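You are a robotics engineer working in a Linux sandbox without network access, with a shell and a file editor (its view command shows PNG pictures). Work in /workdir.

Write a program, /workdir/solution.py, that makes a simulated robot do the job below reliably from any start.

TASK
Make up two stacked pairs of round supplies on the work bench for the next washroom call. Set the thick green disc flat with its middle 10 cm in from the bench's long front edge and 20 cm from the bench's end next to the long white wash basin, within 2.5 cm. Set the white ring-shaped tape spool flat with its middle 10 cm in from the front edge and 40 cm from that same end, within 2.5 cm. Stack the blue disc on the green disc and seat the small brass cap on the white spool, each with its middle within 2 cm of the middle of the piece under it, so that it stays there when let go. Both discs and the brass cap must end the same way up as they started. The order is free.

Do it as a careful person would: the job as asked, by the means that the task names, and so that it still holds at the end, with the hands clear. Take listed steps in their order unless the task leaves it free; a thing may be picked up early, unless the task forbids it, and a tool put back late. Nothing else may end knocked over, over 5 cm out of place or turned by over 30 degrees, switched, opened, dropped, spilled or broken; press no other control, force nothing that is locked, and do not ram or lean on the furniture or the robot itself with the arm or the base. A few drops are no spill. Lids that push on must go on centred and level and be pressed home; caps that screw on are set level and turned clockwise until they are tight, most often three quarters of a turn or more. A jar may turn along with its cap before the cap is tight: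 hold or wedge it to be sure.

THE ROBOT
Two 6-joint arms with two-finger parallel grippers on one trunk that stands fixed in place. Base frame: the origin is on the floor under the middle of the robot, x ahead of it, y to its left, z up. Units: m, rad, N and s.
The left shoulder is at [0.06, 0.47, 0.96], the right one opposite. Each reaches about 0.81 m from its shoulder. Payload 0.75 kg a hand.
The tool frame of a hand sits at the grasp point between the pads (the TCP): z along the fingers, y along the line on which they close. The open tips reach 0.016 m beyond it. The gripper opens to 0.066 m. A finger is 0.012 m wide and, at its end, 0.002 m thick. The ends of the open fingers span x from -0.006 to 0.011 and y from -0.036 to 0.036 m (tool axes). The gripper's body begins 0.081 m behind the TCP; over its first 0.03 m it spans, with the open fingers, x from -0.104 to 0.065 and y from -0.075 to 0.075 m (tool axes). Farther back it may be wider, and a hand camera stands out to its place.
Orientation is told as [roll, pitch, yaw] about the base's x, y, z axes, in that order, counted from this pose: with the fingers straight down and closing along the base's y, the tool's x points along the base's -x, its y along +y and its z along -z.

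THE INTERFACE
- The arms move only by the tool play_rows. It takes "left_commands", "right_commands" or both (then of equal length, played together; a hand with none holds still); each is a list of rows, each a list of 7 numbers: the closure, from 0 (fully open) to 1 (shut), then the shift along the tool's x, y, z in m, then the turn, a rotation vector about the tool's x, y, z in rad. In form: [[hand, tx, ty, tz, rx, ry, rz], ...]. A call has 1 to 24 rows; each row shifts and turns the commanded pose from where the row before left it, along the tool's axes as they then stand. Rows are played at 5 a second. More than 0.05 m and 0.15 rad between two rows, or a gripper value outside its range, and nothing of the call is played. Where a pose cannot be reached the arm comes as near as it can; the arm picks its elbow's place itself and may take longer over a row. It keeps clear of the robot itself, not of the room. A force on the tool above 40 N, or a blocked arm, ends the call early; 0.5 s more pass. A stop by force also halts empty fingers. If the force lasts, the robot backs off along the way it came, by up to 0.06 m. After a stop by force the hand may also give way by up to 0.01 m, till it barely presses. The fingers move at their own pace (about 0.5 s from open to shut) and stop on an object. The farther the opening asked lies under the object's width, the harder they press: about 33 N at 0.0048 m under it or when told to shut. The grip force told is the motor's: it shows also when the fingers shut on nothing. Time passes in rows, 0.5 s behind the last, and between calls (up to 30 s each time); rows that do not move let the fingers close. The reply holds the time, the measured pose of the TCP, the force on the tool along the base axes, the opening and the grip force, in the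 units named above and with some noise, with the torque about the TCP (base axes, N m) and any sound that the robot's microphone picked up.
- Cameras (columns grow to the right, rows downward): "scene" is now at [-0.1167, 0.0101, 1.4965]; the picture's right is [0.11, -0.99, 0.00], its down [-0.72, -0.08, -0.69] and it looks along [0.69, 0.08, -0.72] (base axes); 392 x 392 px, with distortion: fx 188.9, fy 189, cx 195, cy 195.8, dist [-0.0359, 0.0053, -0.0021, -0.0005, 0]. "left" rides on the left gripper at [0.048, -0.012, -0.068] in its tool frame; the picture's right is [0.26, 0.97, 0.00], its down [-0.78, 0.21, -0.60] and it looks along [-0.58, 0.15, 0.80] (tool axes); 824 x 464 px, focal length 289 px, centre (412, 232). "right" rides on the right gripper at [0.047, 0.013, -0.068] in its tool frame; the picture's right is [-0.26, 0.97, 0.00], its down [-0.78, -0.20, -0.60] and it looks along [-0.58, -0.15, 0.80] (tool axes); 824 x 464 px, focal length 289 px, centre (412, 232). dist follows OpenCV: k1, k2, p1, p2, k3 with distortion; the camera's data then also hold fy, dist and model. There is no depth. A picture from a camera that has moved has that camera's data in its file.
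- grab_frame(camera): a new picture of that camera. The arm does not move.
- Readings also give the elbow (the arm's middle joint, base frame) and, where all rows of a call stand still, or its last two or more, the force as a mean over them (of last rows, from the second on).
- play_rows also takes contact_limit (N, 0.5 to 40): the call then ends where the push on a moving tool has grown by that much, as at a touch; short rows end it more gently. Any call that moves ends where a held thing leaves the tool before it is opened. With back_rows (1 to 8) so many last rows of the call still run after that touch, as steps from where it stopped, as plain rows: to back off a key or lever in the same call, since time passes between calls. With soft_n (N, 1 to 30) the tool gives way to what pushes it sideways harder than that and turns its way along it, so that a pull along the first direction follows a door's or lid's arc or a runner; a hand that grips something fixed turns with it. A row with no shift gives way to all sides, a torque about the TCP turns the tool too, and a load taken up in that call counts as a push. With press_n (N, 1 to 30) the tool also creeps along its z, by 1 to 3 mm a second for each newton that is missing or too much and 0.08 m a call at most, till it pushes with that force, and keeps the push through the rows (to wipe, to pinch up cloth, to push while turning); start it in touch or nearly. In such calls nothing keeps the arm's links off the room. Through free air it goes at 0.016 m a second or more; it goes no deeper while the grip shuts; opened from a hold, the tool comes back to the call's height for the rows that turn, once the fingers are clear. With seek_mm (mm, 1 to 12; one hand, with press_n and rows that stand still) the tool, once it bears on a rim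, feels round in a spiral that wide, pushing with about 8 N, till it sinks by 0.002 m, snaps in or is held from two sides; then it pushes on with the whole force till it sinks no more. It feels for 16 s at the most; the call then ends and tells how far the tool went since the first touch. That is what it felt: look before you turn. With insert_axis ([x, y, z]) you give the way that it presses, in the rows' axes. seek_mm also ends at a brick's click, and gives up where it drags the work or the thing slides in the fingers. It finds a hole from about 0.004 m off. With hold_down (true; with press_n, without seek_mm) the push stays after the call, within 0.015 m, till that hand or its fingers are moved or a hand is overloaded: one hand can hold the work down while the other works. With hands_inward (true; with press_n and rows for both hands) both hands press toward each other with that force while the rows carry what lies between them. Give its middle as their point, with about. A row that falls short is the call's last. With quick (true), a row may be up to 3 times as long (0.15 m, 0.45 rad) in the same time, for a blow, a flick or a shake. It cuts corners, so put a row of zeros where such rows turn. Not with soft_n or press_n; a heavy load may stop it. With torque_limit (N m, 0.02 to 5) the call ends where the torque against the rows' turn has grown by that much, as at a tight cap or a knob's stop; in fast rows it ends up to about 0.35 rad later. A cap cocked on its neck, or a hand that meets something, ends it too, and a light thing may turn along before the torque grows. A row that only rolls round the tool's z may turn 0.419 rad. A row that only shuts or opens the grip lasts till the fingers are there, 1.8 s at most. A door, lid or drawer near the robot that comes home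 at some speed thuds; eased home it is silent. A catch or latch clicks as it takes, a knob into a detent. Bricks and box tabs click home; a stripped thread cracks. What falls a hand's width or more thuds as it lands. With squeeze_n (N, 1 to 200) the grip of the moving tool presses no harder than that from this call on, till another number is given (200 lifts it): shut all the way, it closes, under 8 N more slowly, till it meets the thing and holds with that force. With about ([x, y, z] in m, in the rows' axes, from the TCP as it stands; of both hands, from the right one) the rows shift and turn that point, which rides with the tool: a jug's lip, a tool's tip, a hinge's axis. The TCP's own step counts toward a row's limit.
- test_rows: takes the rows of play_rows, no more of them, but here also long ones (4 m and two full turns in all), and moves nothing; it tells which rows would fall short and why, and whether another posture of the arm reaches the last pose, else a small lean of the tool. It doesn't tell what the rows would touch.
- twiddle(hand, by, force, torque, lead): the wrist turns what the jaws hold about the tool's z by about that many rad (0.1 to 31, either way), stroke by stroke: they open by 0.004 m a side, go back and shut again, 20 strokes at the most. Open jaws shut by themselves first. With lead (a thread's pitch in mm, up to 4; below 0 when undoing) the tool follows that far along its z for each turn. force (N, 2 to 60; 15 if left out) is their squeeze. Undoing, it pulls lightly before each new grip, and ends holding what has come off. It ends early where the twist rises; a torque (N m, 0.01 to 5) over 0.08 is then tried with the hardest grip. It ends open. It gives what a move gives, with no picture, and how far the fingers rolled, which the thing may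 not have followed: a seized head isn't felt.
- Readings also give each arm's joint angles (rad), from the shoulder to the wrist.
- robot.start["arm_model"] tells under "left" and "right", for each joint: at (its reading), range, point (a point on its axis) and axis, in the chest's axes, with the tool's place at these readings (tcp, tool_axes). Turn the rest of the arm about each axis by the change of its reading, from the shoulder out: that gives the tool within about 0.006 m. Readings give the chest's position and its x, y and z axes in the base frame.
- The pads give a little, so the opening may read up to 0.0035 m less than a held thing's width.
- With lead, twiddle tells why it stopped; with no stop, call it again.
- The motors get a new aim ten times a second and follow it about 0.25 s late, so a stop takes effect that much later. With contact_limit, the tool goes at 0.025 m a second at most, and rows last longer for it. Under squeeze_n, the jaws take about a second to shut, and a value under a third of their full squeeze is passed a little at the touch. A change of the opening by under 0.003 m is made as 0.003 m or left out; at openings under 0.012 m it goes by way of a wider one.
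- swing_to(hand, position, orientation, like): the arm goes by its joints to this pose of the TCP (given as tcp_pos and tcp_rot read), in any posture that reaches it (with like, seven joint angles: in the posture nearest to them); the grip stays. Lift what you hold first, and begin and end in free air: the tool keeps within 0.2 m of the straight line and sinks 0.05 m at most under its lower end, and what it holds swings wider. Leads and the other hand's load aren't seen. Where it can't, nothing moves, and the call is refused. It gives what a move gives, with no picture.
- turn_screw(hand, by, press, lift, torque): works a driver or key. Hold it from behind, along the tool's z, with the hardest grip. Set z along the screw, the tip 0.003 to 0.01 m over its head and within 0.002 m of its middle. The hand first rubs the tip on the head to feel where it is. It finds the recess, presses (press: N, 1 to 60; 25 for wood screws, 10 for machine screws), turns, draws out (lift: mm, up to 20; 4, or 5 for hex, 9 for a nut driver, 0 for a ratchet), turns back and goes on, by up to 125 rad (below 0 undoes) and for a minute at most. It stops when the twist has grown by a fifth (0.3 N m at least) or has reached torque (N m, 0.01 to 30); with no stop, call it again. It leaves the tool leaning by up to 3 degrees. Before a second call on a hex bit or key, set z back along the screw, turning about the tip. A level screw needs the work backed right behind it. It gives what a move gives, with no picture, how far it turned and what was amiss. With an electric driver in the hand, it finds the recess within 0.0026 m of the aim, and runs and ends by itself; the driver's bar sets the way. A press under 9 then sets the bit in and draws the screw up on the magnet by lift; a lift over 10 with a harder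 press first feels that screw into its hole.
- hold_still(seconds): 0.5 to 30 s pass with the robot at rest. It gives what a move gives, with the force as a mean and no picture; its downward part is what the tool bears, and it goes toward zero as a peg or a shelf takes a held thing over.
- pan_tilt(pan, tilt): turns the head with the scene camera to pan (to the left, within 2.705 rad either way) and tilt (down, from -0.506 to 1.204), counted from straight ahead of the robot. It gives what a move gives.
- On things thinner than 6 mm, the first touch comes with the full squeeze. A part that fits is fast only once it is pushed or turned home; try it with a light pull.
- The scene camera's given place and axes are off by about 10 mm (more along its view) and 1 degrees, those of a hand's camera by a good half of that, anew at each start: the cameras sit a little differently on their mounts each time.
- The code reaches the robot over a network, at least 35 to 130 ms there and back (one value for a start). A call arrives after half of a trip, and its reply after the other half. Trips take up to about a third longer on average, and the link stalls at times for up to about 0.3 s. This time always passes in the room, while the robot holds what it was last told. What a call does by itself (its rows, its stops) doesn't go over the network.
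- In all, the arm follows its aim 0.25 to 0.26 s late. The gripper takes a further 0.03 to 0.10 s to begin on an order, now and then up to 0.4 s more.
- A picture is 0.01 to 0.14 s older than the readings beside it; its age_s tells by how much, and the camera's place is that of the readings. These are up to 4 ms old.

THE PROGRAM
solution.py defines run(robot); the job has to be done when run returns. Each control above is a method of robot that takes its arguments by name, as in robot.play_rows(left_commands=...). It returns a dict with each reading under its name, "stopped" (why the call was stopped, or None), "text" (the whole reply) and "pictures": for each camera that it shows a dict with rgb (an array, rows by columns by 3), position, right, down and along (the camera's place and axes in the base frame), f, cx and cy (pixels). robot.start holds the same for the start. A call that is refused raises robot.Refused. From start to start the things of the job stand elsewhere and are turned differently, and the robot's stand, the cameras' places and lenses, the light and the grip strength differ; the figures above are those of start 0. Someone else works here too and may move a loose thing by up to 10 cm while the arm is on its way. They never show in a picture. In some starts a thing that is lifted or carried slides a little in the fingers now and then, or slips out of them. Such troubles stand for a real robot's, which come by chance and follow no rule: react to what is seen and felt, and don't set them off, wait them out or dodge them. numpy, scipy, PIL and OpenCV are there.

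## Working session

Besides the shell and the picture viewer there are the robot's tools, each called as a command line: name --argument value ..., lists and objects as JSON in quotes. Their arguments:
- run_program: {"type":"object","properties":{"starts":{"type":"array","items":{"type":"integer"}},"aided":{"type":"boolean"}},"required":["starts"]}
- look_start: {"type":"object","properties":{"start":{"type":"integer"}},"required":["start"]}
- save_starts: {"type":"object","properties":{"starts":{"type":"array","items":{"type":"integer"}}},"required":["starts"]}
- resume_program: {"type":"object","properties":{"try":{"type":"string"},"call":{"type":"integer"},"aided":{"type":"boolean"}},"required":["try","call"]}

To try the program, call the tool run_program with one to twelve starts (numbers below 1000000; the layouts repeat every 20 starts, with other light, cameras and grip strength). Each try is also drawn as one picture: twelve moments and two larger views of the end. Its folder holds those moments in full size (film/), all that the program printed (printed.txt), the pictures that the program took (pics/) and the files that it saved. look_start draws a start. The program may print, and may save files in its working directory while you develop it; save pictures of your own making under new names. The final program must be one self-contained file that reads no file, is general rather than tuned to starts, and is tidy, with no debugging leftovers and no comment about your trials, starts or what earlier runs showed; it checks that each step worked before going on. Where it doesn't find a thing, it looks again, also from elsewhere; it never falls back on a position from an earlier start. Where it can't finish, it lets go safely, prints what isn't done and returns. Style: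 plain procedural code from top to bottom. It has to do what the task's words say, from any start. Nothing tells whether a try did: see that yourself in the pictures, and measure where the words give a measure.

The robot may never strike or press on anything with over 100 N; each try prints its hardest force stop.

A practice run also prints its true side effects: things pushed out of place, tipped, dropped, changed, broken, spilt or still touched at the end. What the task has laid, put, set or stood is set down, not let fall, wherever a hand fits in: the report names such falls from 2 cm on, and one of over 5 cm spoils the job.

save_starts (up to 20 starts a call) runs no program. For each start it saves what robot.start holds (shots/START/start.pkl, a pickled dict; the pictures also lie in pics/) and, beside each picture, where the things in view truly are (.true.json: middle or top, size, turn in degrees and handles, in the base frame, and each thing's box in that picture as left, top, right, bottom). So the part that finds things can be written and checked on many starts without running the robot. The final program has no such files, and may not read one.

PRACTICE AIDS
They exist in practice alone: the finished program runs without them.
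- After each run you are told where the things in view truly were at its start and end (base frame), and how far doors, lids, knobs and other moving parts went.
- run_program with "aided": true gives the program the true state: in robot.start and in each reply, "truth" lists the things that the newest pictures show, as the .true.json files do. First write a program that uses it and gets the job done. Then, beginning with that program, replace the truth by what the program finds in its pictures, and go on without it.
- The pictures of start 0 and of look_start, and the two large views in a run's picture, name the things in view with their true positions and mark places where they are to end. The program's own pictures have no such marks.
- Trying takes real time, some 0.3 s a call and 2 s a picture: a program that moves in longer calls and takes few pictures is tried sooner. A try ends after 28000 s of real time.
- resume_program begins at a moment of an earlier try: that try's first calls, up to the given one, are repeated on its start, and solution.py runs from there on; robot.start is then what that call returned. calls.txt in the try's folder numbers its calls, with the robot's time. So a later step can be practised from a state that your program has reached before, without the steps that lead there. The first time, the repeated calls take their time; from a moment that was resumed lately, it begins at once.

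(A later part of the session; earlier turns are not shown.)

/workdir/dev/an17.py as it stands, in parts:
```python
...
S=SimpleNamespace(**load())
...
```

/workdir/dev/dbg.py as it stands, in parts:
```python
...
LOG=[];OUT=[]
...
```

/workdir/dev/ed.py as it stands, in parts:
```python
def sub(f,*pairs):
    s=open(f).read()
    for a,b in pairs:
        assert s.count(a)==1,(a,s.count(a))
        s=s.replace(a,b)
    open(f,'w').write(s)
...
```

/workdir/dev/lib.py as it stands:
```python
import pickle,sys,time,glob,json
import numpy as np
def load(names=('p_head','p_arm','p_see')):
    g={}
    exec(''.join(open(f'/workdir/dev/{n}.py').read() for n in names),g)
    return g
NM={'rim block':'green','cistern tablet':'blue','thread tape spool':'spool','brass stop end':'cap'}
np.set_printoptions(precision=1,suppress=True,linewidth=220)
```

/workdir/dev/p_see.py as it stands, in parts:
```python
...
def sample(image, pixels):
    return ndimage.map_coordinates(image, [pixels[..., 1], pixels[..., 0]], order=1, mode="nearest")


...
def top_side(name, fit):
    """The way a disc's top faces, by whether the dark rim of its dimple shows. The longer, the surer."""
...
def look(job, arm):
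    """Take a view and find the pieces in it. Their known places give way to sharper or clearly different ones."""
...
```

```bash
cd /workdir; for s in 1 8 15; do echo == $s; grep -nE "TIPPED|RIGHTING|TILT|PRINT|STOP|PLAN|HOOK" runs/034_start$s/trace.txt | cut -c1-220; done; cat dev/faces.py; cat dev/dbg.py; cat dev/an17.py
```

```text
== 1
20:PLAN ('green', 'right', array([ 632.8, -223.2,  863.1]), array([ 601. , -113.7,  863.1]), None, 'tilt 30 yaw 23 33 cost 0.7')
44:PLAN ('blue', 'right', array([607.2, -43.9, 858.1]), array([547.3, -32.8, 863.1]), None, 'tilt 35 yaw 53 42 cost 9.4')
69:PLAN ('blue', 'right', array([547.4, -33. , 857.8]), array([ 599.9, -111.9,  880.4]), 'green', 'tilt 30 yaw 42 34 cost 0.7')
83:PRINT DROP blue [28.2 12.4  0. ]
85:PRINT Note: the blue disc slipped out of the right hand.
91:        LOOK 19 l tw [ 0.8 -2.  -5.9] eye 0.98  TILT blue 180 [0.684, -0.08, 0.869] |cap [607 243 862][4 4 2] 0.98 d9 |spool [583 378 863][5 2 3] 1.00 d9 |green [ 602 -104  862][5 7 2] 0.96 d11
94:        LOOK 20 r tw [ 1.4 -0.9 -1. ] eye 0.99  TILT blue 180 [0.684, -0.08, 0.869] |cap [611 245 855][ 8  6 -5] 0.94 d15 |blue [690 -81 859][ 6 -1 -1] 0.99 d10 |green [ 603 -112  859][ 6 -1 -1] 0.99 d8
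97:        LOOK 21 r tw [ 0.9 -0.5 -1.5] eye 0.99  TILT blue 180 [0.684, -0.08, 0.869] |blue [687 -79 858][ 3  1 -2] 0.99 d4
100:        LOOK 22 r tw [ 1.7 -0.8 -0.8] eye 0.99  TILT blue 180 [0.684, -0.08, 0.869] |blue [687 -83 859][ 3 -3 -1] 0.98 d4
103:        LOOK 23 r tw [ 1.3 -0.8 -1.7] eye 0.99  TILT blue 180 [0.684, -0.08, 0.869] |blue [687 -82 859][ 3 -2 -1] 0.99 d4
104:PLAN ('blue', 'right', array([687.5, -82.3, 858.7]), array([ 644.6, -194.4,  863.1]), None, 'tilt 45 yaw 32 25 cost 11.3')
107:        LOOK 24 r tw [ 1.6 -0.5 -1.5] eye 0.99  TILT blue 180 [0.684, -0.08, 0.869] |blue [687 -81 858][ 3 -1 -2] 0.99 d3
112:        LOOK 25 r tw [ 1.5 -0.7 -1.3] eye 0.99  TILT blue 180 [0.684, -0.08, 0.869] |blue [688 -82 857][ 4 -2 -3] 0.98 d2
117:        LOOK 26 r tw [ 1.6 -0.5 -1.3] eye 0.99  TILT blue 180 [0.684, -0.08, 0.869] |blue [689 -81 857][ 5 -1 -3] 0.88 d2
120:        LOOK 27 r tw [ 1.6 -0.6 -1.4] eye 0.99  TILT blue 180 [0.684, -0.08, 0.869] |blue [689 -81 857][ 5 -1 -3] 0.90 d2
127:  156.3 move r [ 638.4 -197.4  910.3]  err [ 39.8 103.2   3.7] elb 0.59 j4 0.0 j5 0.78 F [-29.8, -19.1, -3.2] op 0.0424 STOP stopped in row 3 (right hand): the force on the tool passed its limit at 40 N (the readings
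129:  157.4 move r [ 638.4 -197.4  910.3]  err [ 39.3 102.2  12.8] elb 0.62 j4 0.0 j5 0.76 F [-31.0, -18.6, -3.7] op 0.0424 STOP stopped in row 3 (right hand): the force on the tool passed its limit at 40 N (the readings
131:  158.6 move r [ 638.4 -197.4  910.3]  err [39.7 99.3 26.1] elb 0.65 j4 0.0 j5 0.74 F [-29.6, -18.1, -4.1] op 0.0424 STOP stopped in row 3 (right hand): the force on the tool passed its limit at 40 N (the readings ar
133:  159.8 move r [ 638.4 -197.4  910.3]  err [38.8 97.1 39.1] elb 0.68 j4 0.0 j5 0.73 F [-29.5, -17.1, -6.0] op 0.0424 STOP stopped in row 3 (right hand): the force on the tool passed its limit at 40 N (the readings ar
135:  161.0 move r [ 638.4 -197.4  910.3]  err [37.  94.1 50.5] elb 0.71 j4 0.0 j5 0.72 F [-29.9, -17.7, -5.0] op 0.0424 STOP stopped in row 3 (right hand): the force on the tool passed its limit at 40 N (the readings ar
137:        LOOK 28 r tw [ 1.3 -1.1 -1. ] eye 0.99  TILT blue 174 [0.643, -0.192, 0.909] |blue [ 643 -196  899][ 0 -4  3] 0.63 d1 held_at [15.5 -0.6 15.3]
142:        LOOK 29 r tw [ 1.4 -1.  -1.1] eye 0.99  TILT blue 176 [0.645, -0.189, 0.87] |blue [ 650 -190  859][ 5 -1  0] 0.71 d1 held_at [13.1  0.8 21.1]
144:        LOOK 30 r tw [ 1.4 -0.9 -1.2] eye 0.99  TILT blue 176 [0.64, -0.194, 0.872] |blue [ 645 -195  860][ 5 -1 -1] 0.79 d1 held_at [13.   0.4 22. ]
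151:        LOOK 31 r tw [ 1.3 -0.8 -1.2] eye 0.99  TILT blue 180 [0.641, -0.195, 0.869] |blue [ 644 -196  858][ 3 -1 -2] 0.95 d3 |green [ 603 -110  856][ 6  1 -4] 0.74 d5
152:PLAN ('blue', 'right', array([ 644.2, -195.7,  858.3]), array([ 602.6, -109.7,  878.4]), 'green', 'tilt 30 yaw 25 34 cost 0.7')
155:        LOOK 32 r tw [ 1.2 -0.7 -1.5] eye 0.99  TILT blue 180 [0.641, -0.195, 0.869] |blue [ 644 -196  859][ 3 -1 -1] 0.99 d3 |green [ 601 -112  859][ 4 -1 -1] 0.83 d4
157:        LOOK 33 r tw [ 1.1 -0.9 -1.3] eye 0.99  TILT blue 180 [0.641, -0.195, 0.869] |blue [ 645 -196  858][ 4 -1 -2] 0.98 d2 |green [ 601 -112  858][ 4 -1 -2] 0.78 d3
159:        LOOK 34 r tw [ 1.2 -0.7 -1.5] eye 0.99  TILT blue 180 [0.641, -0.195, 0.869] |blue [ 644 -196  858][ 3 -1 -2] 0.98 d2
165:PRINT DROP blue [33.6  7.1  0. ]
167:PRINT Note: the blue disc slipped out of the right hand.
173:        LOOK 35 l tw [ 0.9 -1.9 -5.8] eye 0.98  TILT blue 128 [0.627, -0.108, 0.881] |cap [607 243 862][4 4 2] 0.97 d9 |spool [582 379 862][4 3 2] 1.00 d9 |green [ 595 -102  863][4 9 3] 0.95 d11
176:        LOOK 36 r tw [ 1.3 -0.7 -1.1] eye 0.99  TILT blue 128 [0.627, -0.108, 0.881] |cap [609 242 856][ 6  3 -4] 0.89 d15 |green [ 595 -114  860][ 4 -3  0] 0.96 d8
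178:        LOOK 37 r tw [ 0.8 -0.5 -1.8] eye 0.99  TILT blue 128 [0.627, -0.108, 0.881] |green [ 594 -110  859][ 3  1 -1] 0.77 d3
180:        LOOK 38 r tw [ 1.7 -0.7 -0.6] eye 0.99  TILT blue 128 [0.627, -0.108, 0.881] |green [ 596 -115  859][ 5 -4 -1] 0.83 d3
182:        LOOK 39 r tw [ 1.4 -0.6 -1.9] eye 0.99  TILT blue 128 [0.627, -0.108, 0.881] |green [ 595 -112  859][ 4 -1 -1] 0.74 d3
183:TIPPED? blue [ 630.1 -107.1  879.5] ['52/-0 0.96', '42/2 0.66', '51/-3 0.98'] 2.0s truth [([0.627, -0.108, 0.881], 128, 57.0)]
184:PRINT Note: the blue disc has tipped.
185:RIGHTING ('right', 'up', 'tilt 35 yaw -1', 'down', 'tilt 55 yaw 12', array([567.3, -33.1, 858.2]), 'cost 11.7', 'lean after 28')
198:  243.6 move r [595.2 -74.5 925.8]  err [ 24.4 -26.7 -11.7] elb 0.60 j4 -0.3 j5 1.13 F [-17.4, -13.8, -4.1] op 0.0421 STOP stopped in row 5 (right hand): the force on the tool passed its limit at 40 N (the readings a
200:  244.7 move r [595.2 -74.5 925.8]  err [ 22.8 -28.4   1.7] elb 0.63 j4 -0.3 j5 1.11 F [-28.3, -22.7, -4.7] op 0.0421 STOP stopped in row 3 (right hand): the force on the tool passed its limit at 40 N (the readings a
202:  245.8 move r [595.2 -74.5 925.8]  err [ 22.7 -27.3  13.5] elb 0.64 j4 -0.3 j5 1.11 F [-10.4, -7.8, 0.2] op 0.0421 STOP stopped in row 3 (right hand): the force on the tool passed its limit at 40 N (the readings are
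214:        LOOK 40 r tw [ 1.  -0.4 -1.9] eye 0.99  TILT blue 180 [0.563, -0.027, 0.869] |cap [608 251 856][ 5 12 -4] 0.91 d15 |blue [566 -26 858][ 3  1 -2] 0.95 d3 |green [ 593 -111  860][2 0 0] 0.70 d3
216:        LOOK 41 r tw [ 2.  -0.3 -0.8] eye 0.99  TILT blue 180 [0.563, -0.027, 0.869] |blue [567 -30 859][ 4 -3 -1] 0.99 d3 |green [ 595 -114  859][ 4 -3 -1] 0.97 d4
218:        LOOK 42 r tw [ 1.5 -0.2 -1.3] eye 0.99  TILT blue 180 [0.563, -0.027, 0.869] |blue [566 -28 858][ 3 -1 -2] 0.99 d3 |green [ 594 -112  859][ 3 -1 -1] 0.98 d3
219:PLAN ('blue', 'right', array([565.7, -28.5, 858.2]), array([ 594.1, -112. ,  880.6]), 'green', 'tilt 35 yaw 26 34 cost 1.8')
222:        LOOK 43 r tw [ 1.8 -0.6 -1.2] eye 0.99  TILT blue 180 [0.563, -0.027, 0.869] |cap [610 239 856][ 7  0 -4] 0.67 d11 |blue [566 -30 858][ 3 -3 -2] 0.99 d3 |green [ 594 -113  859][ 3 -2 -1] 0.96 d4
224:        LOOK 44 r tw [ 1.7 -0.4 -1.6] eye 0.99  TILT blue 180 [0.563, -0.027, 0.869] |blue [567 -30 858][ 4 -3 -2] 0.98 d2 |green [ 594 -113  858][ 3 -2 -2] 0.97 d3
226:        LOOK 45 r tw [ 1.7 -0.6 -1.1] eye 0.99  TILT blue 180 [0.563, -0.027, 0.869] |blue [567 -30 857][ 4 -3 -3] 0.94 d2 |green [ 596 -114  858][ 5 -3 -2] 0.89 d3
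230:        LOOK 46 r tw [ 1.4 -0.4 -1.6] eye 0.99  TILT blue 179 [0.589, -0.111, 0.899] |blue [ 593 -113  887][ 4 -2 -3] 0.90 d1 |cap [612 250 855][ 9 11 -5] 0.85 d13 |green [ 595 -112  858][ 4 -1 -2] 0.86 d2 held_at [ 
232:        LOOK 47 r tw [ 1.4 -0.9 -1.2] eye 0.99  TILT blue 180 [0.59, -0.113, 0.897] |blue [ 594 -114  885][ 4 -1 -3] 0.88 d1 |cap [609 250 855][ 6 11 -5] 0.87 d13 |green [ 595 -112  858][ 4 -1 -2] 0.85 d2 held_at [ 7
239:        LOOK 48 r tw [ 1.4 -0.5 -1.4] eye 0.99  TILT blue 180 [0.592, -0.112, 0.891] |cap [610 246 855][ 7  7 -5] 0.94 d13 |blue [ 595 -114  880][ 3 -2 -2] 0.98 d3 |spool [582 369 858][ 4 -7 -2] 0.86 d19 |green [ 595
240:PLAN None
242:        LOOK 49 r tw [ 0.7 -0.3 -1.9] eye 0.99  TILT blue 180 [0.592, -0.112, 0.891] |cap [607 257 854][ 4 18 -6] 0.90 d17 |blue [ 594 -112  881][ 2  0 -1] 0.94 d3 |green [ 594 -109  857][ 2  2 -3] 0.71 d4
244:        LOOK 50 r tw [ 1.8 -0.7 -0.7] eye 0.99  TILT blue 180 [0.592, -0.112, 0.891] |blue [ 596 -116  882][ 4 -4  0] 0.99 d3 |green [ 596 -114  859][ 4 -3 -1] 0.74 d4
246:        LOOK 51 r tw [ 1.4 -0.5 -1.6] eye 0.99  TILT blue 180 [0.592, -0.112, 0.891] |cap [609 243 856][ 6  4 -4] 0.47 d15 |blue [ 595 -114  880][ 3 -2 -2] 0.98 d3 |green [ 595 -112  859][ 3 -1 -1] 0.85 d4
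250:PRINT Both stacks are in place.
== 8
20:PLAN ('blue', 'left', array([659.3,  -5.2, 866.4]), array([547.4, -30.4, 864.1]), None, 'tilt 55 yaw -38 -16 cost 12.2')
38:   53.5 move l [650.9  -2.2 899.5]  err [ -1.9   0.8 -19.8] elb 0.60 j4 0.0 j5 0.48 F [20.5, -16.9, 2.3] op 0.0427 STOP stopped in row 4 (left hand): the force on the tool passed its limit at 40 N (the readings are fr
42:   56.0 move l [539.  -28.1 900.8]  err [111.5  25.4  15.5] elb 0.61 j4 -0.0 j5 0.48 F [-24.8, 20.6, -0.2] op 0.0427 STOP stopped in row 3 (left hand): the force on the tool passed its limit at 40 N (the readings are 
55:PLAN ('green', 'right', array([ 646.1, -196.9,  866.6]), array([ 602. , -110.8,  864.1]), None, 'tilt 30 yaw 25 34 cost 0.7')
81:PLAN ('blue', 'right', array([552.9, -26.6, 860.7]), array([ 602.1, -109.5,  883. ]), 'green', 'tilt 30 yaw 42 34 cost 1.0')
96:PRINT DROP blue [27.3 -9.6  0. ]
98:PRINT Note: the blue disc slipped out of the right hand.
104:        LOOK 19 l tw [ 1.3  0.6 -1.7] eye 0.99  TILT blue 52 [0.629, -0.121, 0.882] |cap [573 143 863][ 5 -1  3] 0.97 d9 |spool [586 261 865][ 3 -1  5] 1.00 d8 |green [ 599 -104  867][3 3 7] 0.96 d11
107:        LOOK 20 r tw [-0.3 -0.8  0.2] eye 0.99  TILT blue 52 [0.629, -0.121, 0.882] |cap [574 147 858][ 6  3 -2] 0.98 d12 |spool [585 259 861][ 2 -3  1] 1.00 d14 |green [ 599 -109  861][ 3 -2  1] 0.96 d8
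109:        LOOK 21 r tw [-0.3 -1.   0. ] eye 0.99  TILT blue 52 [0.629, -0.121, 0.882] |green [ 600 -107  862][4 0 2] 0.78 d3
111:        LOOK 22 r tw [-0.3 -0.7  0.4] eye 0.99  TILT blue 52 [0.629, -0.121, 0.882] |green [ 601 -110  862][ 5 -3  2] 0.82 d3
113:        LOOK 23 r tw [-0.4 -1.2  0.2] eye 0.99  TILT blue 52 [0.629, -0.121, 0.882] |cap [573 144 860][5 0 0] 0.71 d13 |green [ 601 -108  862][ 5 -1  2] 0.80 d3
114:TIPPED? blue [ 632.5 -120.7  883.6] ['52/-24 0.98', '44/-29 0.70', '51/-27 0.99'] 1.6s truth [([0.629, -0.121, 0.882], 52, 43.0)]
115:PRINT Note: the blue disc has tipped.
116:RIGHTING ('right', 'up', 'tilt 35 yaw -12', 'down', 'tilt 55 yaw 12', array([567.4, -30.6, 860.8]), 'cost 19.3', 'lean after 30')
144:PLAN ('blue', 'right', array([555.7, -29.5, 861.4]), array([ 599.6, -107.6,  884.1]), 'green', 'tilt 30 yaw 42 34 cost 1.0')
156:PRINT DROP blue [-15.9 -30.5   0. ]
158:PRINT Note: the blue disc slipped out of the right hand.
163:        LOOK 30 l tw [ 1.3  0.7 -1.7] eye 0.99  TILT blue 180 [0.566, -0.178, 0.869] |cap [573 143 862][ 5 -1  2] 0.99 d9 |blue [ 570 -178  864][4 0 4] 0.99 d12 |spool [585 261 865][ 2 -1  5] 1.00 d8 |green [ 600 -10
166:        LOOK 31 r tw [-0.3 -0.9  0.3] eye 0.99  TILT blue 180 [0.566, -0.178, 0.869] |cap [574 146 858][ 6  2 -2] 0.99 d12 |blue [ 568 -179  863][ 2 -1  3] 0.99 d7 |spool [585 258 862][ 2 -4  2] 1.00 d13 |green [ 599
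168:        LOOK 32 r tw [-0.3 -1.   0.1] eye 0.99  TILT blue 180 [0.566, -0.178, 0.869] |blue [ 569 -178  863][3 0 3] 0.96 d3 |green [ 600 -107  862][4 1 2] 0.94 d5
170:        LOOK 33 r tw [-0.4 -0.8  0.4] eye 0.99  TILT blue 180 [0.566, -0.178, 0.869] |blue [ 569 -181  862][ 3 -3  2] 0.99 d3 |green [ 599 -112  862][ 3 -4  2] 0.99 d4
172:        LOOK 34 r tw [-0.4 -0.8  0.1] eye 0.99  TILT blue 180 [0.566, -0.178, 0.869] |cap [574 147 859][ 6  3 -1] 0.87 d12 |blue [ 569 -179  862][ 3 -1  2] 0.98 d3 |green [ 600 -109  861][ 4 -1  1] 0.92 d5
173:PLAN ('blue', 'right', array([ 569.2, -178.8,  861.5]), array([ 599.7, -109.4,  882.8]), 'green', 'tilt 30 yaw 30 34 cost 0.7')
176:        LOOK 35 r tw [-0.4 -0.7 -0. ] eye 0.99  TILT blue 180 [0.566, -0.178, 0.869] |cap [574 148 858][ 6  4 -2] 0.99 d11 |blue [ 569 -179  861][ 3 -1  1] 0.98 d3 |green [ 600 -110  861][ 4 -2  1] 0.95 d4
178:        LOOK 36 r tw [-0.4 -0.8  0.2] eye 0.99  TILT blue 180 [0.566, -0.178, 0.869] |blue [ 569 -179  861][ 3 -1  1] 0.98 d2 |green [ 600 -110  861][ 4 -2  1] 0.84 d4
180:        LOOK 37 r tw [-0.3 -0.9  0. ] eye 0.99  TILT blue 180 [0.566, -0.178, 0.869] |blue [ 570 -179  861][ 4 -1  1] 0.97 d2 |green [ 601 -109  861][ 5 -1  1] 0.82 d4
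184:        LOOK 38 r tw [-0.4 -1.   0.5] eye 0.99  TILT blue 179 [0.595, -0.111, 0.9] |blue [ 599 -112  892][ 4 -1  1] 0.90 d1 |cap [571 146 859][ 3  2 -1] 0.75 d12 |green [ 600 -109  862][ 4 -1  2] 0.84 d3 held_at [ 8.
187:        LOOK 39 r tw [-0.4 -1.2  0.6] eye 0.99  TILT blue 180 [0.596, -0.107, 0.897] |blue [ 600 -109  889][ 4 -2  1] 0.89 d1 |cap [571 145 859][ 3  1 -1] 0.75 d11 |green [ 600 -109  861][ 4 -1  1] 0.85 d2 held_at [ 
194:        LOOK 40 r tw [-0.3 -1.1  0.2] eye 0.99  TILT blue 180 [0.597, -0.108, 0.891] |cap [573 147 858][ 5  3 -2] 0.99 d9 |blue [ 601 -109  883][ 4 -1  1] 0.99 d3 |spool [587 258 861][ 4 -4  1] 1.00 d12 |green [ 600 
195:PLAN None
197:        LOOK 41 r tw [-0.2 -1.3 -0. ] eye 0.99  TILT blue 180 [0.597, -0.108, 0.891] |blue [ 601 -108  885][4 0 3] 0.95 d3 |green [ 600 -107  861][4 1 1] 0.69 d4
199:        LOOK 42 r tw [-0.3 -0.7  0.1] eye 0.99  TILT blue 180 [0.597, -0.108, 0.891] |blue [ 600 -110  884][ 3 -2  2] 0.99 d3 |green [ 600 -111  862][ 4 -3  2] 0.74 d4
201:        LOOK 43 r tw [-0.3 -0.9 -0.1] eye 0.99  TILT blue 180 [0.597, -0.108, 0.891] |cap [574 147 859][ 6  3 -1] 0.99 d9 |blue [ 601 -109  884][ 4 -1  2] 0.99 d3 |spool [588 258 862][ 5 -4  2] 0.93 d13 |green [ 600 
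205:PRINT Both stacks are in place.
== 15
20:PLAN ('green', 'right', array([ 557.2, -210.3,  863.5]), array([ 604.2, -113.9,  864.2]), None, 'tilt 30 yaw 28 33 cost 0.7')
43:PLAN ('blue', 'right', array([575.3,  15.5, 860.1]), array([ 603.8, -114.4,  883.2]), 'green', 'tilt 40 yaw 43 33 cost 4.4')
60:PRINT DROP blue [-18.3  24.4   0. ]
62:PRINT Note: the blue disc slipped out of the right hand.
67:        LOOK 14 l tw [-2.6  1.3  0.2] eye 0.99  TILT blue 180 [0.557, -0.06, 0.869] |cap [552 166 862][7 0 2] 0.93 d9 |blue [562 -57 865][5 3 5] 0.92 d10 |spool [556 332 864][ 5 -1  4] 1.00 d8 |green [ 606 -109  863][
70:        LOOK 15 r tw [-2.1 -3.2  4.2] eye 1.00  TILT blue 180 [0.557, -0.06, 0.869] |cap [549 163 858][ 4 -3 -2] 0.95 d12 |blue [559 -65 861][ 2 -5  1] 0.68 d8 |green [ 602 -115  861][ 3 -6  1] 0.85 d8
72:        LOOK 16 r tw [-2.  -4.8  2.9] eye 1.00  TILT blue 180 [0.557, -0.06, 0.869] |cap [552 182 861][ 7 16  1] 0.41 d15 |blue [562 -62 865][ 5 -2  5] 0.94 d4 |green [ 603 -113  867][ 4 -4  7] 0.93 d3
74:        LOOK 17 r tw [-2.7 -3.   4.4] eye 1.00  TILT blue 180 [0.557, -0.06, 0.869] |blue [562 -70 861][  5 -10   1] 0.96 d4 |green [ 603 -118  861][ 4 -9  1] 0.94 d5
76:        LOOK 18 r tw [-2.1 -3.8  4. ] eye 1.00  TILT blue 180 [0.557, -0.06, 0.869] |blue [561 -66 862][ 4 -6  2] 0.99 d4 |green [ 602 -115  863][ 3 -6  3] 0.98 d4
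77:PLAN ('blue', 'right', array([560.9, -65.6, 861.9]), array([ 602.4, -114.6,  884.6]), 'green', 'tilt 35 yaw -6 33 cost 4.7')
80:        LOOK 19 r tw [-2.7 -2.7  4.1] eye 1.00  TILT blue 180 [0.557, -0.06, 0.869] |blue [562 -69 862][ 5 -9  2] 0.95 d4 |green [ 604 -117  861][ 5 -8  1] 0.92 d5
82:        LOOK 20 r tw [-2.9 -2.7  4.2] eye 1.00  TILT blue 180 [0.557, -0.06, 0.869] |blue [562 -69 861][ 5 -9  1] 0.94 d3 |green [ 604 -118  861][ 5 -9  1] 0.86 d4
84:        LOOK 21 r tw [-2.8 -2.9  4.5] eye 1.00  TILT blue 180 [0.557, -0.06, 0.869] |blue [563 -70 860][  6 -10   0] 0.93 d2 |green [ 604 -118  860][ 5 -9  0] 0.75 d4
89:PRINT DROP blue [ 12.  -26.3   0. ]
91:PRINT Note: the blue disc slipped out of the right hand.
96:        LOOK 22 l tw [-2.5  1.4  0.2] eye 0.99  TILT blue 121 [0.613, -0.14, 0.882] |cap [551 166 862][6 0 2] 0.94 d9 |spool [556 333 864][5 0 4] 1.00 d8 |green [ 603 -105  865][4 3 5] 0.91 d11
99:        LOOK 23 r tw [-2.3 -3.1  4. ] eye 1.00  TILT blue 121 [0.613, -0.14, 0.882] |cap [549 162 857][ 4 -4 -3] 0.99 d12 |green [ 602 -114  859][ 3 -6 -1] 0.78 d8
101:        LOOK 24 r tw [-2.7 -4.4  3. ] eye 1.00  TILT blue 121 [0.613, -0.14, 0.882]
103:        LOOK 25 r tw [-3.1 -2.4  4.5] eye 1.00  TILT blue 121 [0.613, -0.14, 0.882] |green [ 603 -118  860][  4 -10   0] 0.90 d3
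105:        LOOK 26 r tw [-2.7 -2.9  3.6] eye 1.00  TILT blue 121 [0.613, -0.14, 0.882] |green [ 603 -113  860][ 4 -5  0] 0.79 d4
106:TIPPED? blue [ 615.5 -142.9  886.9] ['121/119 0.93', '122/118 0.85', '121/120 0.94'] 1.9s truth [([0.613, -0.14, 0.882], 121, -28.0)]
107:PRINT Note: the blue disc has tipped.
108:RIGHTING ('right', 'up', 'tilt 55 yaw 89', 'down', 'tilt 5 yaw 26', array([ 548.4, -233.6,  859.6]), 'cost 52.5', 'lean after 154')
125:        LOOK 27 r tw [-3.  -3.8  3.5] eye 1.00  TILT blue 180 [0.549, -0.227, 0.869] |blue [ 553 -228  865][ 4 -1  5] 0.95 d4 |green [ 604 -107  864][5 1 4] 0.97 d7
127:        LOOK 28 r tw [-3.1 -2.2  4.9] eye 1.00  TILT blue 180 [0.549, -0.227, 0.869] |blue [ 553 -237  860][  4 -10   0] 0.99 d4 |green [ 602 -120  860][  3 -12   0] 0.99 d5
129:        LOOK 29 r tw [-2.7 -2.9  4.4] eye 1.00  TILT blue 180 [0.549, -0.227, 0.869] |blue [ 552 -232  861][ 3 -5  1] 0.99 d4
130:PLAN ('blue', 'right', array([ 551.7, -232. ,  861. ]), array([ 602.3, -120.5,  881.6]), 'green', 'tilt 30 yaw 26 33 cost 0.7')
133:        LOOK 30 r tw [-2.7 -3.   4.4] eye 1.00  TILT blue 180 [0.549, -0.227, 0.869] |blue [ 552 -232  861][ 3 -5  1] 0.98 d4
135:        LOOK 31 r tw [-2.8 -3.   4.6] eye 1.00  TILT blue 180 [0.549, -0.227, 0.869] |blue [ 552 -233  861][ 3 -6  1] 0.99 d3
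137:        LOOK 32 r tw [-2.7 -3.1  4.6] eye 1.00  TILT blue 180 [0.549, -0.227, 0.869] |blue [ 553 -233  860][ 4 -6  0] 0.97 d2
141:        LOOK 33 r tw [-2.6 -3.8  4.4] eye 1.00  TILT blue 179 [0.598, -0.116, 0.898] |blue [ 602 -121  890][ 4 -5  1] 0.89 d1 |green [ 603 -114  862][ 4 -6  2] 0.85 d3 held_at [ 7.6  0.2 22. ]
143:        LOOK 34 r tw [-2.5 -4.1  4.7] eye 1.00  TILT blue 179 [0.597, -0.109, 0.896] |blue [ 602 -115  888][ 5 -6  1] 0.90 d1 |green [ 604 -113  861][ 5 -5  1] 0.85 d3 held_at [ 7.7  0.  21.8]
150:        LOOK 35 r tw [-2.6 -3.8  4. ] eye 1.00  TILT blue 180 [0.6, -0.107, 0.891] |cap [549 165 858][ 4 -1 -2] 0.95 d9 |blue [ 603 -112  884][ 3 -5  2] 0.99 d4 |green [ 603 -113  861][ 4 -5  1] 0.86 d4
151:PLAN None
153:        LOOK 36 r tw [-2.6 -4.3  3. ] eye 1.00  TILT blue 180 [0.6, -0.107, 0.891] |blue [ 603 -110  887][ 3 -3  5] 0.92 d4 |green [ 603 -110  863][ 4 -2  3] 0.74 d4
155:        LOOK 37 r tw [-3.1 -2.7  4.2] eye 1.00  TILT blue 180 [0.6, -0.107, 0.891] |blue [ 604 -116  882][ 4 -9  0] 0.98 d4 |green [ 603 -117  861][ 4 -9  1] 0.77 d4
157:        LOOK 38 r tw [-2.4 -3.5  3.4] eye 1.00  TILT blue 180 [0.6, -0.107, 0.891] |cap [552 167 859][ 7  1 -1] 0.96 d9 |blue [ 603 -112  884][ 3 -5  2] 0.99 d3 |green [ 603 -113  861][ 4 -5  1] 0.86 d4
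161:PRINT Both stacks are in place.
import sys
sys.path.insert(0,'/workdir/dev')
from an17 import *
def tile(run,i,name,N=330):
    job,arm,v,T=replay(run,i)
    pl=v.found[name].place if name in v.found else T[name]
    px=S.project(v,pl+S.UP*.009+S.circle(.026,0));H=int(np.ptp(px,axis=0).max()*.6)
    c=S.project(v,pl+S.UP*.009).astype(int)
    im=cv2.copyMakeBorder(v.picture['rgb'],H+200,H+200,H+200,H+200,cv2.BORDER_CONSTANT)[c[1]+200:c[1]+200+2*H,c[0]+200:c[0]+200+2*H]
    im=cv2.resize(im,(N,N),interpolation=cv2.INTER_CUBIC)
    cv2.putText(im,'%s %d'%(run,i),(3,14),0,.5,(255,255,0))
    return im
if __name__=='__main__':
    name=sys.argv[1];W=int(sys.argv[2])
    ts=[tile(a.split(':')[0],int(a.split(':')[1]),name) for a in sys.argv[3:]]
    cv2.imwrite('/tmp/a.png',np.vstack([np.hstack(ts[i:i+W]) for i in range(0,len(ts),W)])[...,::-1])


# ---- debugging wrappers
import pickle, traceback
np.set_printoptions(precision=1,suppress=True,linewidth=220)
NM={'rim block':'green','cistern tablet':'blue','thread tape spool':'spool','brass stop end':'cap'}
LOG=[];OUT=[]
def say(*a): OUT.append(' '.join(str(x) for x in a))
def _wrap():
    g=globals();o={k:g[k] for k in('move_once','look','next_plan','relax','set_opening','run','measure_bench','find_tipped','plan_righting')}
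    def move_once(job,arm,target,step,trim,in_free_air=True):
        h=arm.hand;q0=joints_of(job,arm,read_pose(job.reading,h));p0=tcp_of(job,arm)
        st=o['move_once'](job,arm,target,step,trim,in_free_air);q=joints_of(job,arm,read_pose(job.reading,h))
        if q[2]<.75: say('      dq',(q-q0)[[1,2,4]]*1e3,'lag',(q-joints_of(job,arm,arm.aim))[[1,2,4]]*1e3,'rise',arm.lag_rising[[1,2,4]]*1e3,'fall',arm.lag_falling[[1,2,4]]*1e3)
        say('  %5.1f move'%job.reading['clock'],h[0],target[0]*1e3,'trim' if trim else '' if in_free_air else 'TOUCH %s'%((tcp_of(job,arm)-p0)*1e3),'err',(tcp_of(job,arm)-target[0])*1e3,'elb %.2f j4 %.1f j5 %.2f'%tuple(job.reading[h+'_joint angles'][3:6]),'F',job.reading[h+'_wrist_force'],'op',job.reading[h+'_opening'],'' if st else 'STOP '+(job.reading['stopped'] or 'short')[:170],job.reading.get('sound') or '')
        return st
    def relax(job,arm):
        b=tcp_of(job,arm);o['relax'](job,arm);say('        relax',(tcp_of(job,arm)-b)*1e3,job.reading[arm.hand+'_wrist_force'],job.reading['stopped'] or '')
    def set_opening(job,arm,w):
        b=tcp_of(job,arm);o['set_opening'](job,arm,w);say('        opening',round(w,4),opening_of(job,arm),job.reading[arm.hand+'_grasp_force'],(tcp_of(job,arm)-b)*1e3,job.reading['stopped'] or '')
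    def look(job,arm):
        gf=job.robot.grab_frame;box={}
        class R:
            def grab_frame(s,camera): box['r']=gf(camera=camera);return box['r']
        real=job.robot;job.robot=R()
        pre=pickle.dumps((arm,job.reading,job.places,job.doubts,job.last_seen,job.corner,job.along))
        try: v=o['look'](job,arm)
        finally: job.robot=real
        T={NM[t['name']]:np.r_[t['centre'][:2],t['foot_top_z'][0]] for t in box['r'].get('truth',[]) if t['name'] in NM}
        TT={NM[t['name']]:t for t in box['r'].get('truth',[]) if t['name'] in NM}
        LOG.append(dict(pre=pre,p=v.picture,T=T,TT=TT))
        s=''.join(' TILT %s %s %s'%(n,t['tilt'],t['centre']) for n,t in TT.items() if t['tilt']>3)
        for n,f in v.found.items(): s+=' |%s %s%s %.2f d%.0f'%(n,np.round(f.place*1e3).astype(int),np.round((f.place-T[n])*1e3).astype(int) if n in T else '',f.score,f.doubt*1e3)
        if arm.held in v.found: s+=' held_at %s'%(v.tool.T@(v.found[arm.held].place-v.tcp)*1e3)
        say('        LOOK',len(LOG)-1,arm.hand[0],'tw',np.degrees(turn_vector(arm.twist)),'eye %.2f'%arm.eye_match,s)
        return v
    def measure_bench(job,arm,view):
        r=o['measure_bench'](job,arm,view);say('        bench',np.array(job.front_points).reshape(-1,3)[:,0]*1e3,np.array(job.end_points).reshape(-1,3)[:,1]*1e3,{k:v*1e3 for k,v in job.goals.items()});return r
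    def next_plan(job):
        p=o['next_plan'](job)
        say('PLAN',p and (p.name,p.arm.hand,p.origin*1e3,p.target*1e3,p.support,'tilt %.0f yaw %.0f %.0f cost %.1f'%(*np.degrees([p.tilt,p.yaw_up,p.yaw_down]),p.cost)))
        return p
    def find_tipped(job,views,name):
        import time;t=time.process_time();r=o['find_tipped'](job,views,name)
        say('TIPPED?',name,r and r[0].middle*1e3,['%.0f/%.0f %.2f'%(np.degrees(np.arccos(f.axes[2,2])),np.degrees(np.arctan2(f.axes[1,2],f.axes[0,2])),f.score) for f in r],'%.1fs'%(time.process_time()-t),'truth',[(l['TT'][name]['centre'],l['TT'][name]['tilt'],l['TT'][name]['yaw']) for l in LOG[-3:] if name in l['TT']][-1:])
        return r
    def plan_righting(job,arm,name,axis):
        p=o['plan_righting'](job,arm,name,axis)
        ty=lambda a:'tilt %.0f yaw %.0f'%(np.degrees(np.arctan2(-a[2,0],-a[2,2])),np.degrees(np.arctan2(-a[0,1],a[1,1])))
        say('RIGHTING',p and (arm.hand,'up',ty(p.grasp[1]),'down',ty(p.release[1]),p.spot*1e3,'cost %.1f'%p.cost,'lean after %.0f'%np.degrees(np.arccos((p.release[1]@p.grasp[1].T@axis)[2]))))
        return p
    def run(robot):
        try: o['run'](robot)
        finally:
            open('trace.txt','w').write('\n'.join(OUT)+'\n');pickle.dump(LOG,open('log.pkl','wb'))
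    import builtins
    def pr(*a): say('PRINT',*a);builtins.print(*a)
    g.update(move_once=move_once,look=look,next_plan=next_plan,relax=relax,set_opening=set_opening,run=run,measure_bench=measure_bench,find_tipped=find_tipped,plan_righting=plan_righting,print=pr)
_wrap()
import sys,pickle
sys.path.insert(0,'/workdir/dev')
import numpy as np, cv2
from lib import load
from types import SimpleNamespace
S=SimpleNamespace(**load())
from types import SimpleNamespace
def replay(run,i):
    L=pickle.load(open(f'/workdir/runs/{run}/log.pkl','rb'))[i]
    arm,reading,places,doubts,last_seen,corner,along=pickle.loads(L['pre'])[:7]
    class R:
        def grab_frame(s,camera): return {'pictures':{camera:L['p']}}
    job=SimpleNamespace(robot=R(),reading=reading,places=places,doubts=doubts,last_seen=last_seen,corner=corner,along=along,arms={arm.hand:arm})
    return job,arm,S.look(job,arm),L['T']
def crop(v,name,Z=4,H=70):
    f=v.found[name];c=S.project(v,f.place+S.UP*.008).astype(int)
    im=cv2.copyMakeBorder(v.picture['rgb'],H,H,H,H,cv2.BORDER_CONSTANT)[c[1]:c[1]+2*H,c[0]:c[0]+2*H]
    im=cv2.resize(im,None,fx=Z,fy=Z,interpolation=cv2.INTER_CUBIC)
    for n,f in v.found.items():
        for p in S.project(v,S.outline(v,n,f.shape,f.place,f.axes)[0]):
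            q=(p-c+H+.5)*Z
            cv2.circle(im,(int(q[0]),int(q[1])),1,(255,0,255) if n=='cap' else (0,255,255),-1)
    return im
if __name__=='__main__':
    ims=[]
    for run,idx in(('009_start8',(33,35,36,38)),('009_start11',(37,39,40,42))):
        ims.append(np.hstack([crop(replay(run,i)[2],'cap',3,70) for i in idx]))
    cv2.imwrite('/tmp/a.png',np.vstack(ims)[...,::-1])
```

```bash
cd /workdir; python3 dev/faces.py blue 5 034_start1:21 034_start1:22 034_start1:23 034_start1:49 034_start1:50  034_start8:32 034_start8:33 034_start8:34 034_start8:41 034_start8:42 034_start15:16 034_start15:17 034_start15:18 034_start15:36 034_start15:37 034_start1:9 034_start8:3 034_start15:9 034_start15:10 034_start8:4; cat dev/lib.py; ls dev/an2*.py; grep -l top_side dev/*.py
```

```text
import pickle,sys,time,glob,json
import numpy as np
def load(names=('p_head','p_arm','p_see')):
    g={}
    exec(''.join(open(f'/workdir/dev/{n}.py').read() for n in names),g)
    return g
NM={'rim block':'green','cistern tablet':'blue','thread tape spool':'spool','brass stop end':'cap'}
np.set_printoptions(precision=1,suppress=True,linewidth=220)
dev/an2.py
dev/an20.py
dev/an21.py
dev/an22.py
dev/an23.py
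dev/an24.py
dev/an25.py
dev/an26.py
dev/an27.py
dev/an28.py
dev/an29.py
dev/p_do.py
dev/p_see.py
```

View /tmp/a.png

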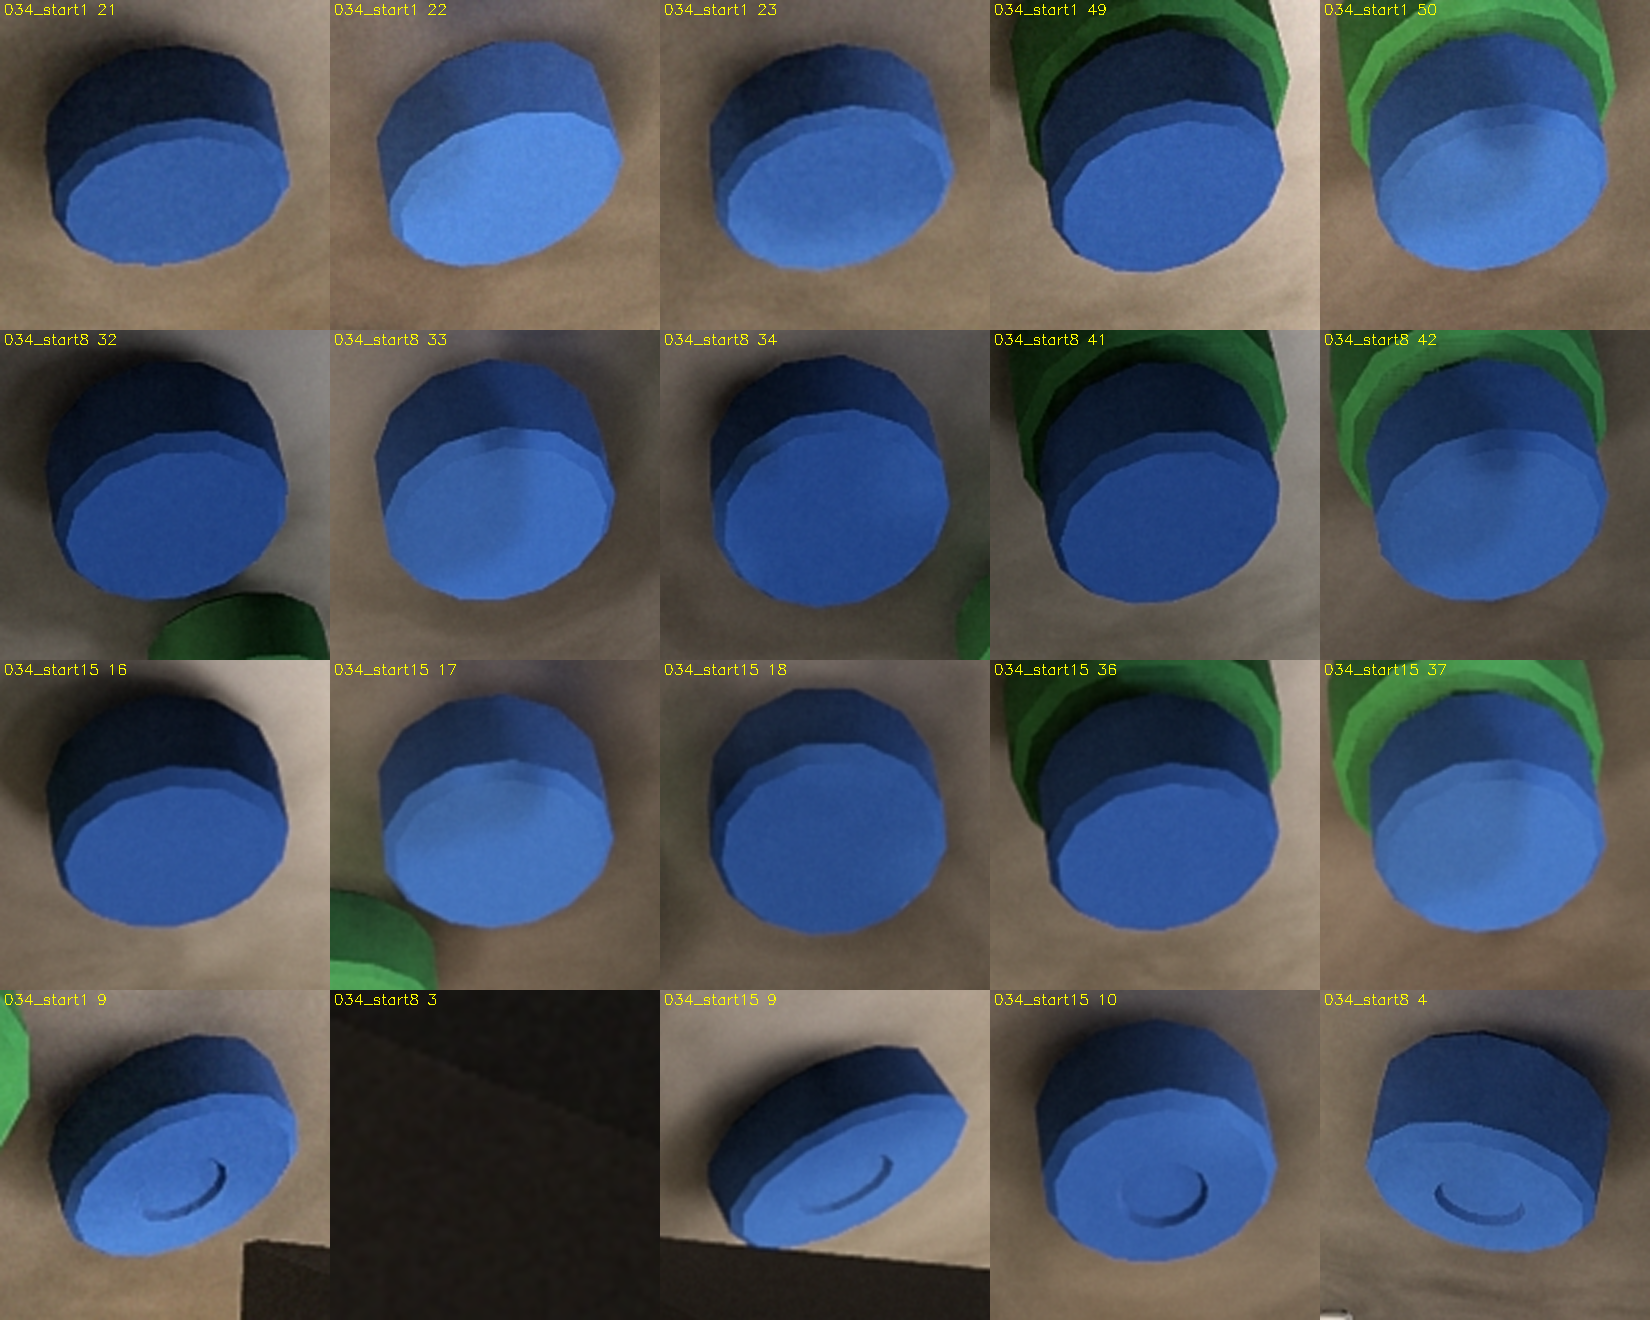

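```bash
cd /workdir; cat > dev/an39.py <<'EOF'
import sys,glob,os,pickle
sys.path.insert(0,'/workdir/dev')
from an17 import *
from multiprocessing import Pool
def one(run):
    out=[]
    try: LOG=pickle.load(open(f'/workdir/runs/{run}/log.pkl','rb'))
    except Exception as e: return out
    for i,L in enumerate(LOG):
        if 'TT' not in L: continue
        arm,reading,places,doubts,last_seen,corner,along=pickle.loads(L['pre'])[:7]
        if arm.held or arm.closure>0: continue
        tcp=np.array(reading[arm.hand+'_tcp_pos'])
        names=[n for n in('blue','green') if n in L['TT'] and np.linalg.norm(np.array(L['TT'][n]['centre'])-tcp)<.12 and (L['TT'][n]['tilt']<5 or L['TT'][n]['tilt']>175)]
        if 'blue' in L['TT'] and 'green' in names and np.linalg.norm(np.array(L['TT']['blue']['centre'][:2])-L['TT']['green']['centre'][:2])<.04: names.remove('green')
        if not names: continue
        class R:
            def grab_frame(s,camera): return {'pictures':{camera:L['p']}}
        job=SimpleNamespace(robot=R(),reading=reading,places=places,doubts=doubts,last_seen=last_seen,corner=corner,along=along,arms={arm.hand:arm})
        try: v=S.look(job,arm)
        except Exception as e: continue
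        for n in names:
            if n in v.found and v.found[n].score>.8:
                f=v.found[n];a=S.top_side(n,f)[2]
                h=v.hidden;v.hidden=v.fingers;b=S.top_side(n,f)[2];v.hidden=h
                out.append((run,i,n,L['TT'][n]['tilt']>90,a,b,f.distance,(v.position-f.middle)[2]/f.distance))
    return out
if __name__=='__main__':
    runs=sorted(os.path.basename(r) for p in sys.argv[1:] for r in glob.glob('/workdir/runs/'+p))
    with Pool(2) as P: R=sum(P.map(one,runs,1),[])
    pickle.dump(R,open('/tmp/ts.pkl','wb'))
    np.set_printoptions(precision=3)
    for n in('blue','green'):
        for fl in(False,True):
            r=[x for x in R if x[2]==n and x[3]==fl]
            if not r: continue
            b=np.array([x[5] for x in r]);print(n,fl,len(r),'masked nonzero',sum(x[4]!=0 for x in r),'zero',(b==0).sum(),np.percentile(b[b!=0],[0,1,5,25,50,75,95,99,100]))
            for x in r:
                if (x[5]>-.01 and x[5]!=0) if fl else (x[5]<.01 and x[5]!=0): print('   ',x)
EOF
time python3 dev/an39.py '034*' '033*' '032*' '031*' '030*'
```

```text
blue False 207 masked nonzero 0 zero 8 [0.04  0.082 0.096 0.145 0.325 0.414 0.585 0.649 0.814]
blue True 42 masked nonzero 0 zero 0 [-0.036 -0.036 -0.035 -0.033 -0.031 -0.028 -0.021 -0.018 -0.017]
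green False 230 masked nonzero 0 zero 2 [0.026 0.065 0.121 0.216 0.335 0.392 0.47  0.543 0.698]
real	1m41.528s
user	2m57.816s
sys	0m15.538s
```

```bash
cd /workdir; cat dev/ed.py; cat dev/build.sh dev/build_hook.sh dev/hook_drop.py; grep -n "in_sight" dev/p_*.py
```

```text
def sub(f,*pairs):
    s=open(f).read()
    for a,b in pairs:
        assert s.count(a)==1,(a,s.count(a))
        s=s.replace(a,b)
    open(f,'w').write(s)
def between(f,a,b,new):
    s=open(f).read();i=s.index(a);j=s.index(b,i) if b else len(s)
    open(f,'w').write(s[:i]+new+s[j:])
#!/bin/bash
cd /workdir
if [ "$1" = final ]; then cat dev/p_head.py dev/p_arm.py dev/p_see.py dev/p_do.py > solution.py
else cat dev/p_head.py dev/p_arm.py dev/p_see.py dev/p_do.py dev/dbg.py > solution.py; fi
python3 -c "import solution" && wc -l solution.py; rm -rf __pycache__
#!/bin/bash
cd /workdir
(cat dev/p_head.py dev/p_arm.py dev/p_see.py dev/p_do.py; echo "SEED,NCAP,NBLUE=$1,$2,$3"; cat dev/hook_drop.py dev/dbg.py) > solution.py
python3 -c "import solution" && wc -l solution.py; rm -rf __pycache__

# ---- test hook: let the upper piece fall near its support a few times
_put_down=put_down;_rng=[];_drops={'cap':NCAP,'blue':NBLUE}
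STACKS=STACKS if NBLUE and NCAP else STACKS[1:] if NCAP else STACKS[:1]
def left_over(job): return [n for s in STACKS for n in s[:2] if not (job.goals and finished(job,n))]
def stacked(job,lower,upper,_s=stacked): return _drops[upper]==0 and _s(job,lower,upper)
def put_down(job,plan):
    if plan.support and _drops[plan.name]>0:
        _drops[plan.name]-=1;arm=plan.arm
        if not _rng: _rng.append(np.random.default_rng(SEED+int(1e4*abs(job.robot.start['left_tcp_pos'][0]))))
        g=_rng[0]
        r=g.uniform(*((0.021,0.028) if g.uniform()<.65 else (0.001,0.005))) if plan.name=='cap' else g.uniform(.027,.036)
        off=r*heading(g.uniform(0,6.28))
        axes=tool_axes(plan.tilt,plan.yaw_down)
        if r<.01: axes=turn(0.45*heading(plan.yaw_down+np.pi/2+g.uniform(-1.5,1.5))*(1 if plan.tilt>.6 else -1))@axes
        move(job,arm,(plan.target+off+UP*0.014-axes@arm.held_at,axes),tolerance=0.005,step=0.01)
        print('DROP',plan.name,off*1e3)
        set_opening(job,arm,FULL_OPENING);arm.least_opening=1;check_grip(job,arm)
    _put_down(job,plan)
def survey(job,_survey=survey):
    global VIEWPOINTS
    if job.corner is not None: VIEWPOINTS=VIEWPOINTS[:2]
    _survey(job)
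dev/p_see.py:199:def in_sight(view, pixels):
dev/p_see.py:213:        shown = in_sight(view, pixels)
dev/p_see.py:318:    if not piece.dimpled or abs(facing) < 0.35 or not in_sight(view, pixels).all():
dev/p_see.py:340:    pixels = pixels[in_sight(view, pixels)]
dev/p_see.py:416:    shown = in_sight(view, pixels)
```

```bash
cd /workdir; python3 - <<'EOF'
import sys; sys.path.insert(0,'dev')
from ed import *
sub('dev/p_see.py',
('''def in_sight(view, pixels):
    size = np.array(view.hidden.shape[::-1])
    return (pixels > 3).all(axis=-1) & (pixels < size - 4).all(axis=-1) & (sample(view.hidden, pixels) < 0.5)''',
'''def in_sight(hidden, pixels):
    size = np.array(hidden.shape[::-1])
    return (pixels > 3).all(axis=-1) & (pixels < size - 4).all(axis=-1) & (sample(hidden, pixels) < 0.5)'''),
('''        shown = in_sight(view, pixels)
        if shown''','''        shown = in_sight(view.hidden, pixels)
        if shown'''),
('not in_sight(view, pixels).all()','not in_sight(view.fingers, pixels).all()'),
('pixels[in_sight(view, pixels)]','pixels[in_sight(view.hidden, pixels)]'),
('''    shown = in_sight(view, pixels)
    strengths''','''    shown = in_sight(view.hidden, pixels)
    strengths'''))
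EOF
dev/build_hook.sh 7 0 2
```

```text
1459 solution.py
```

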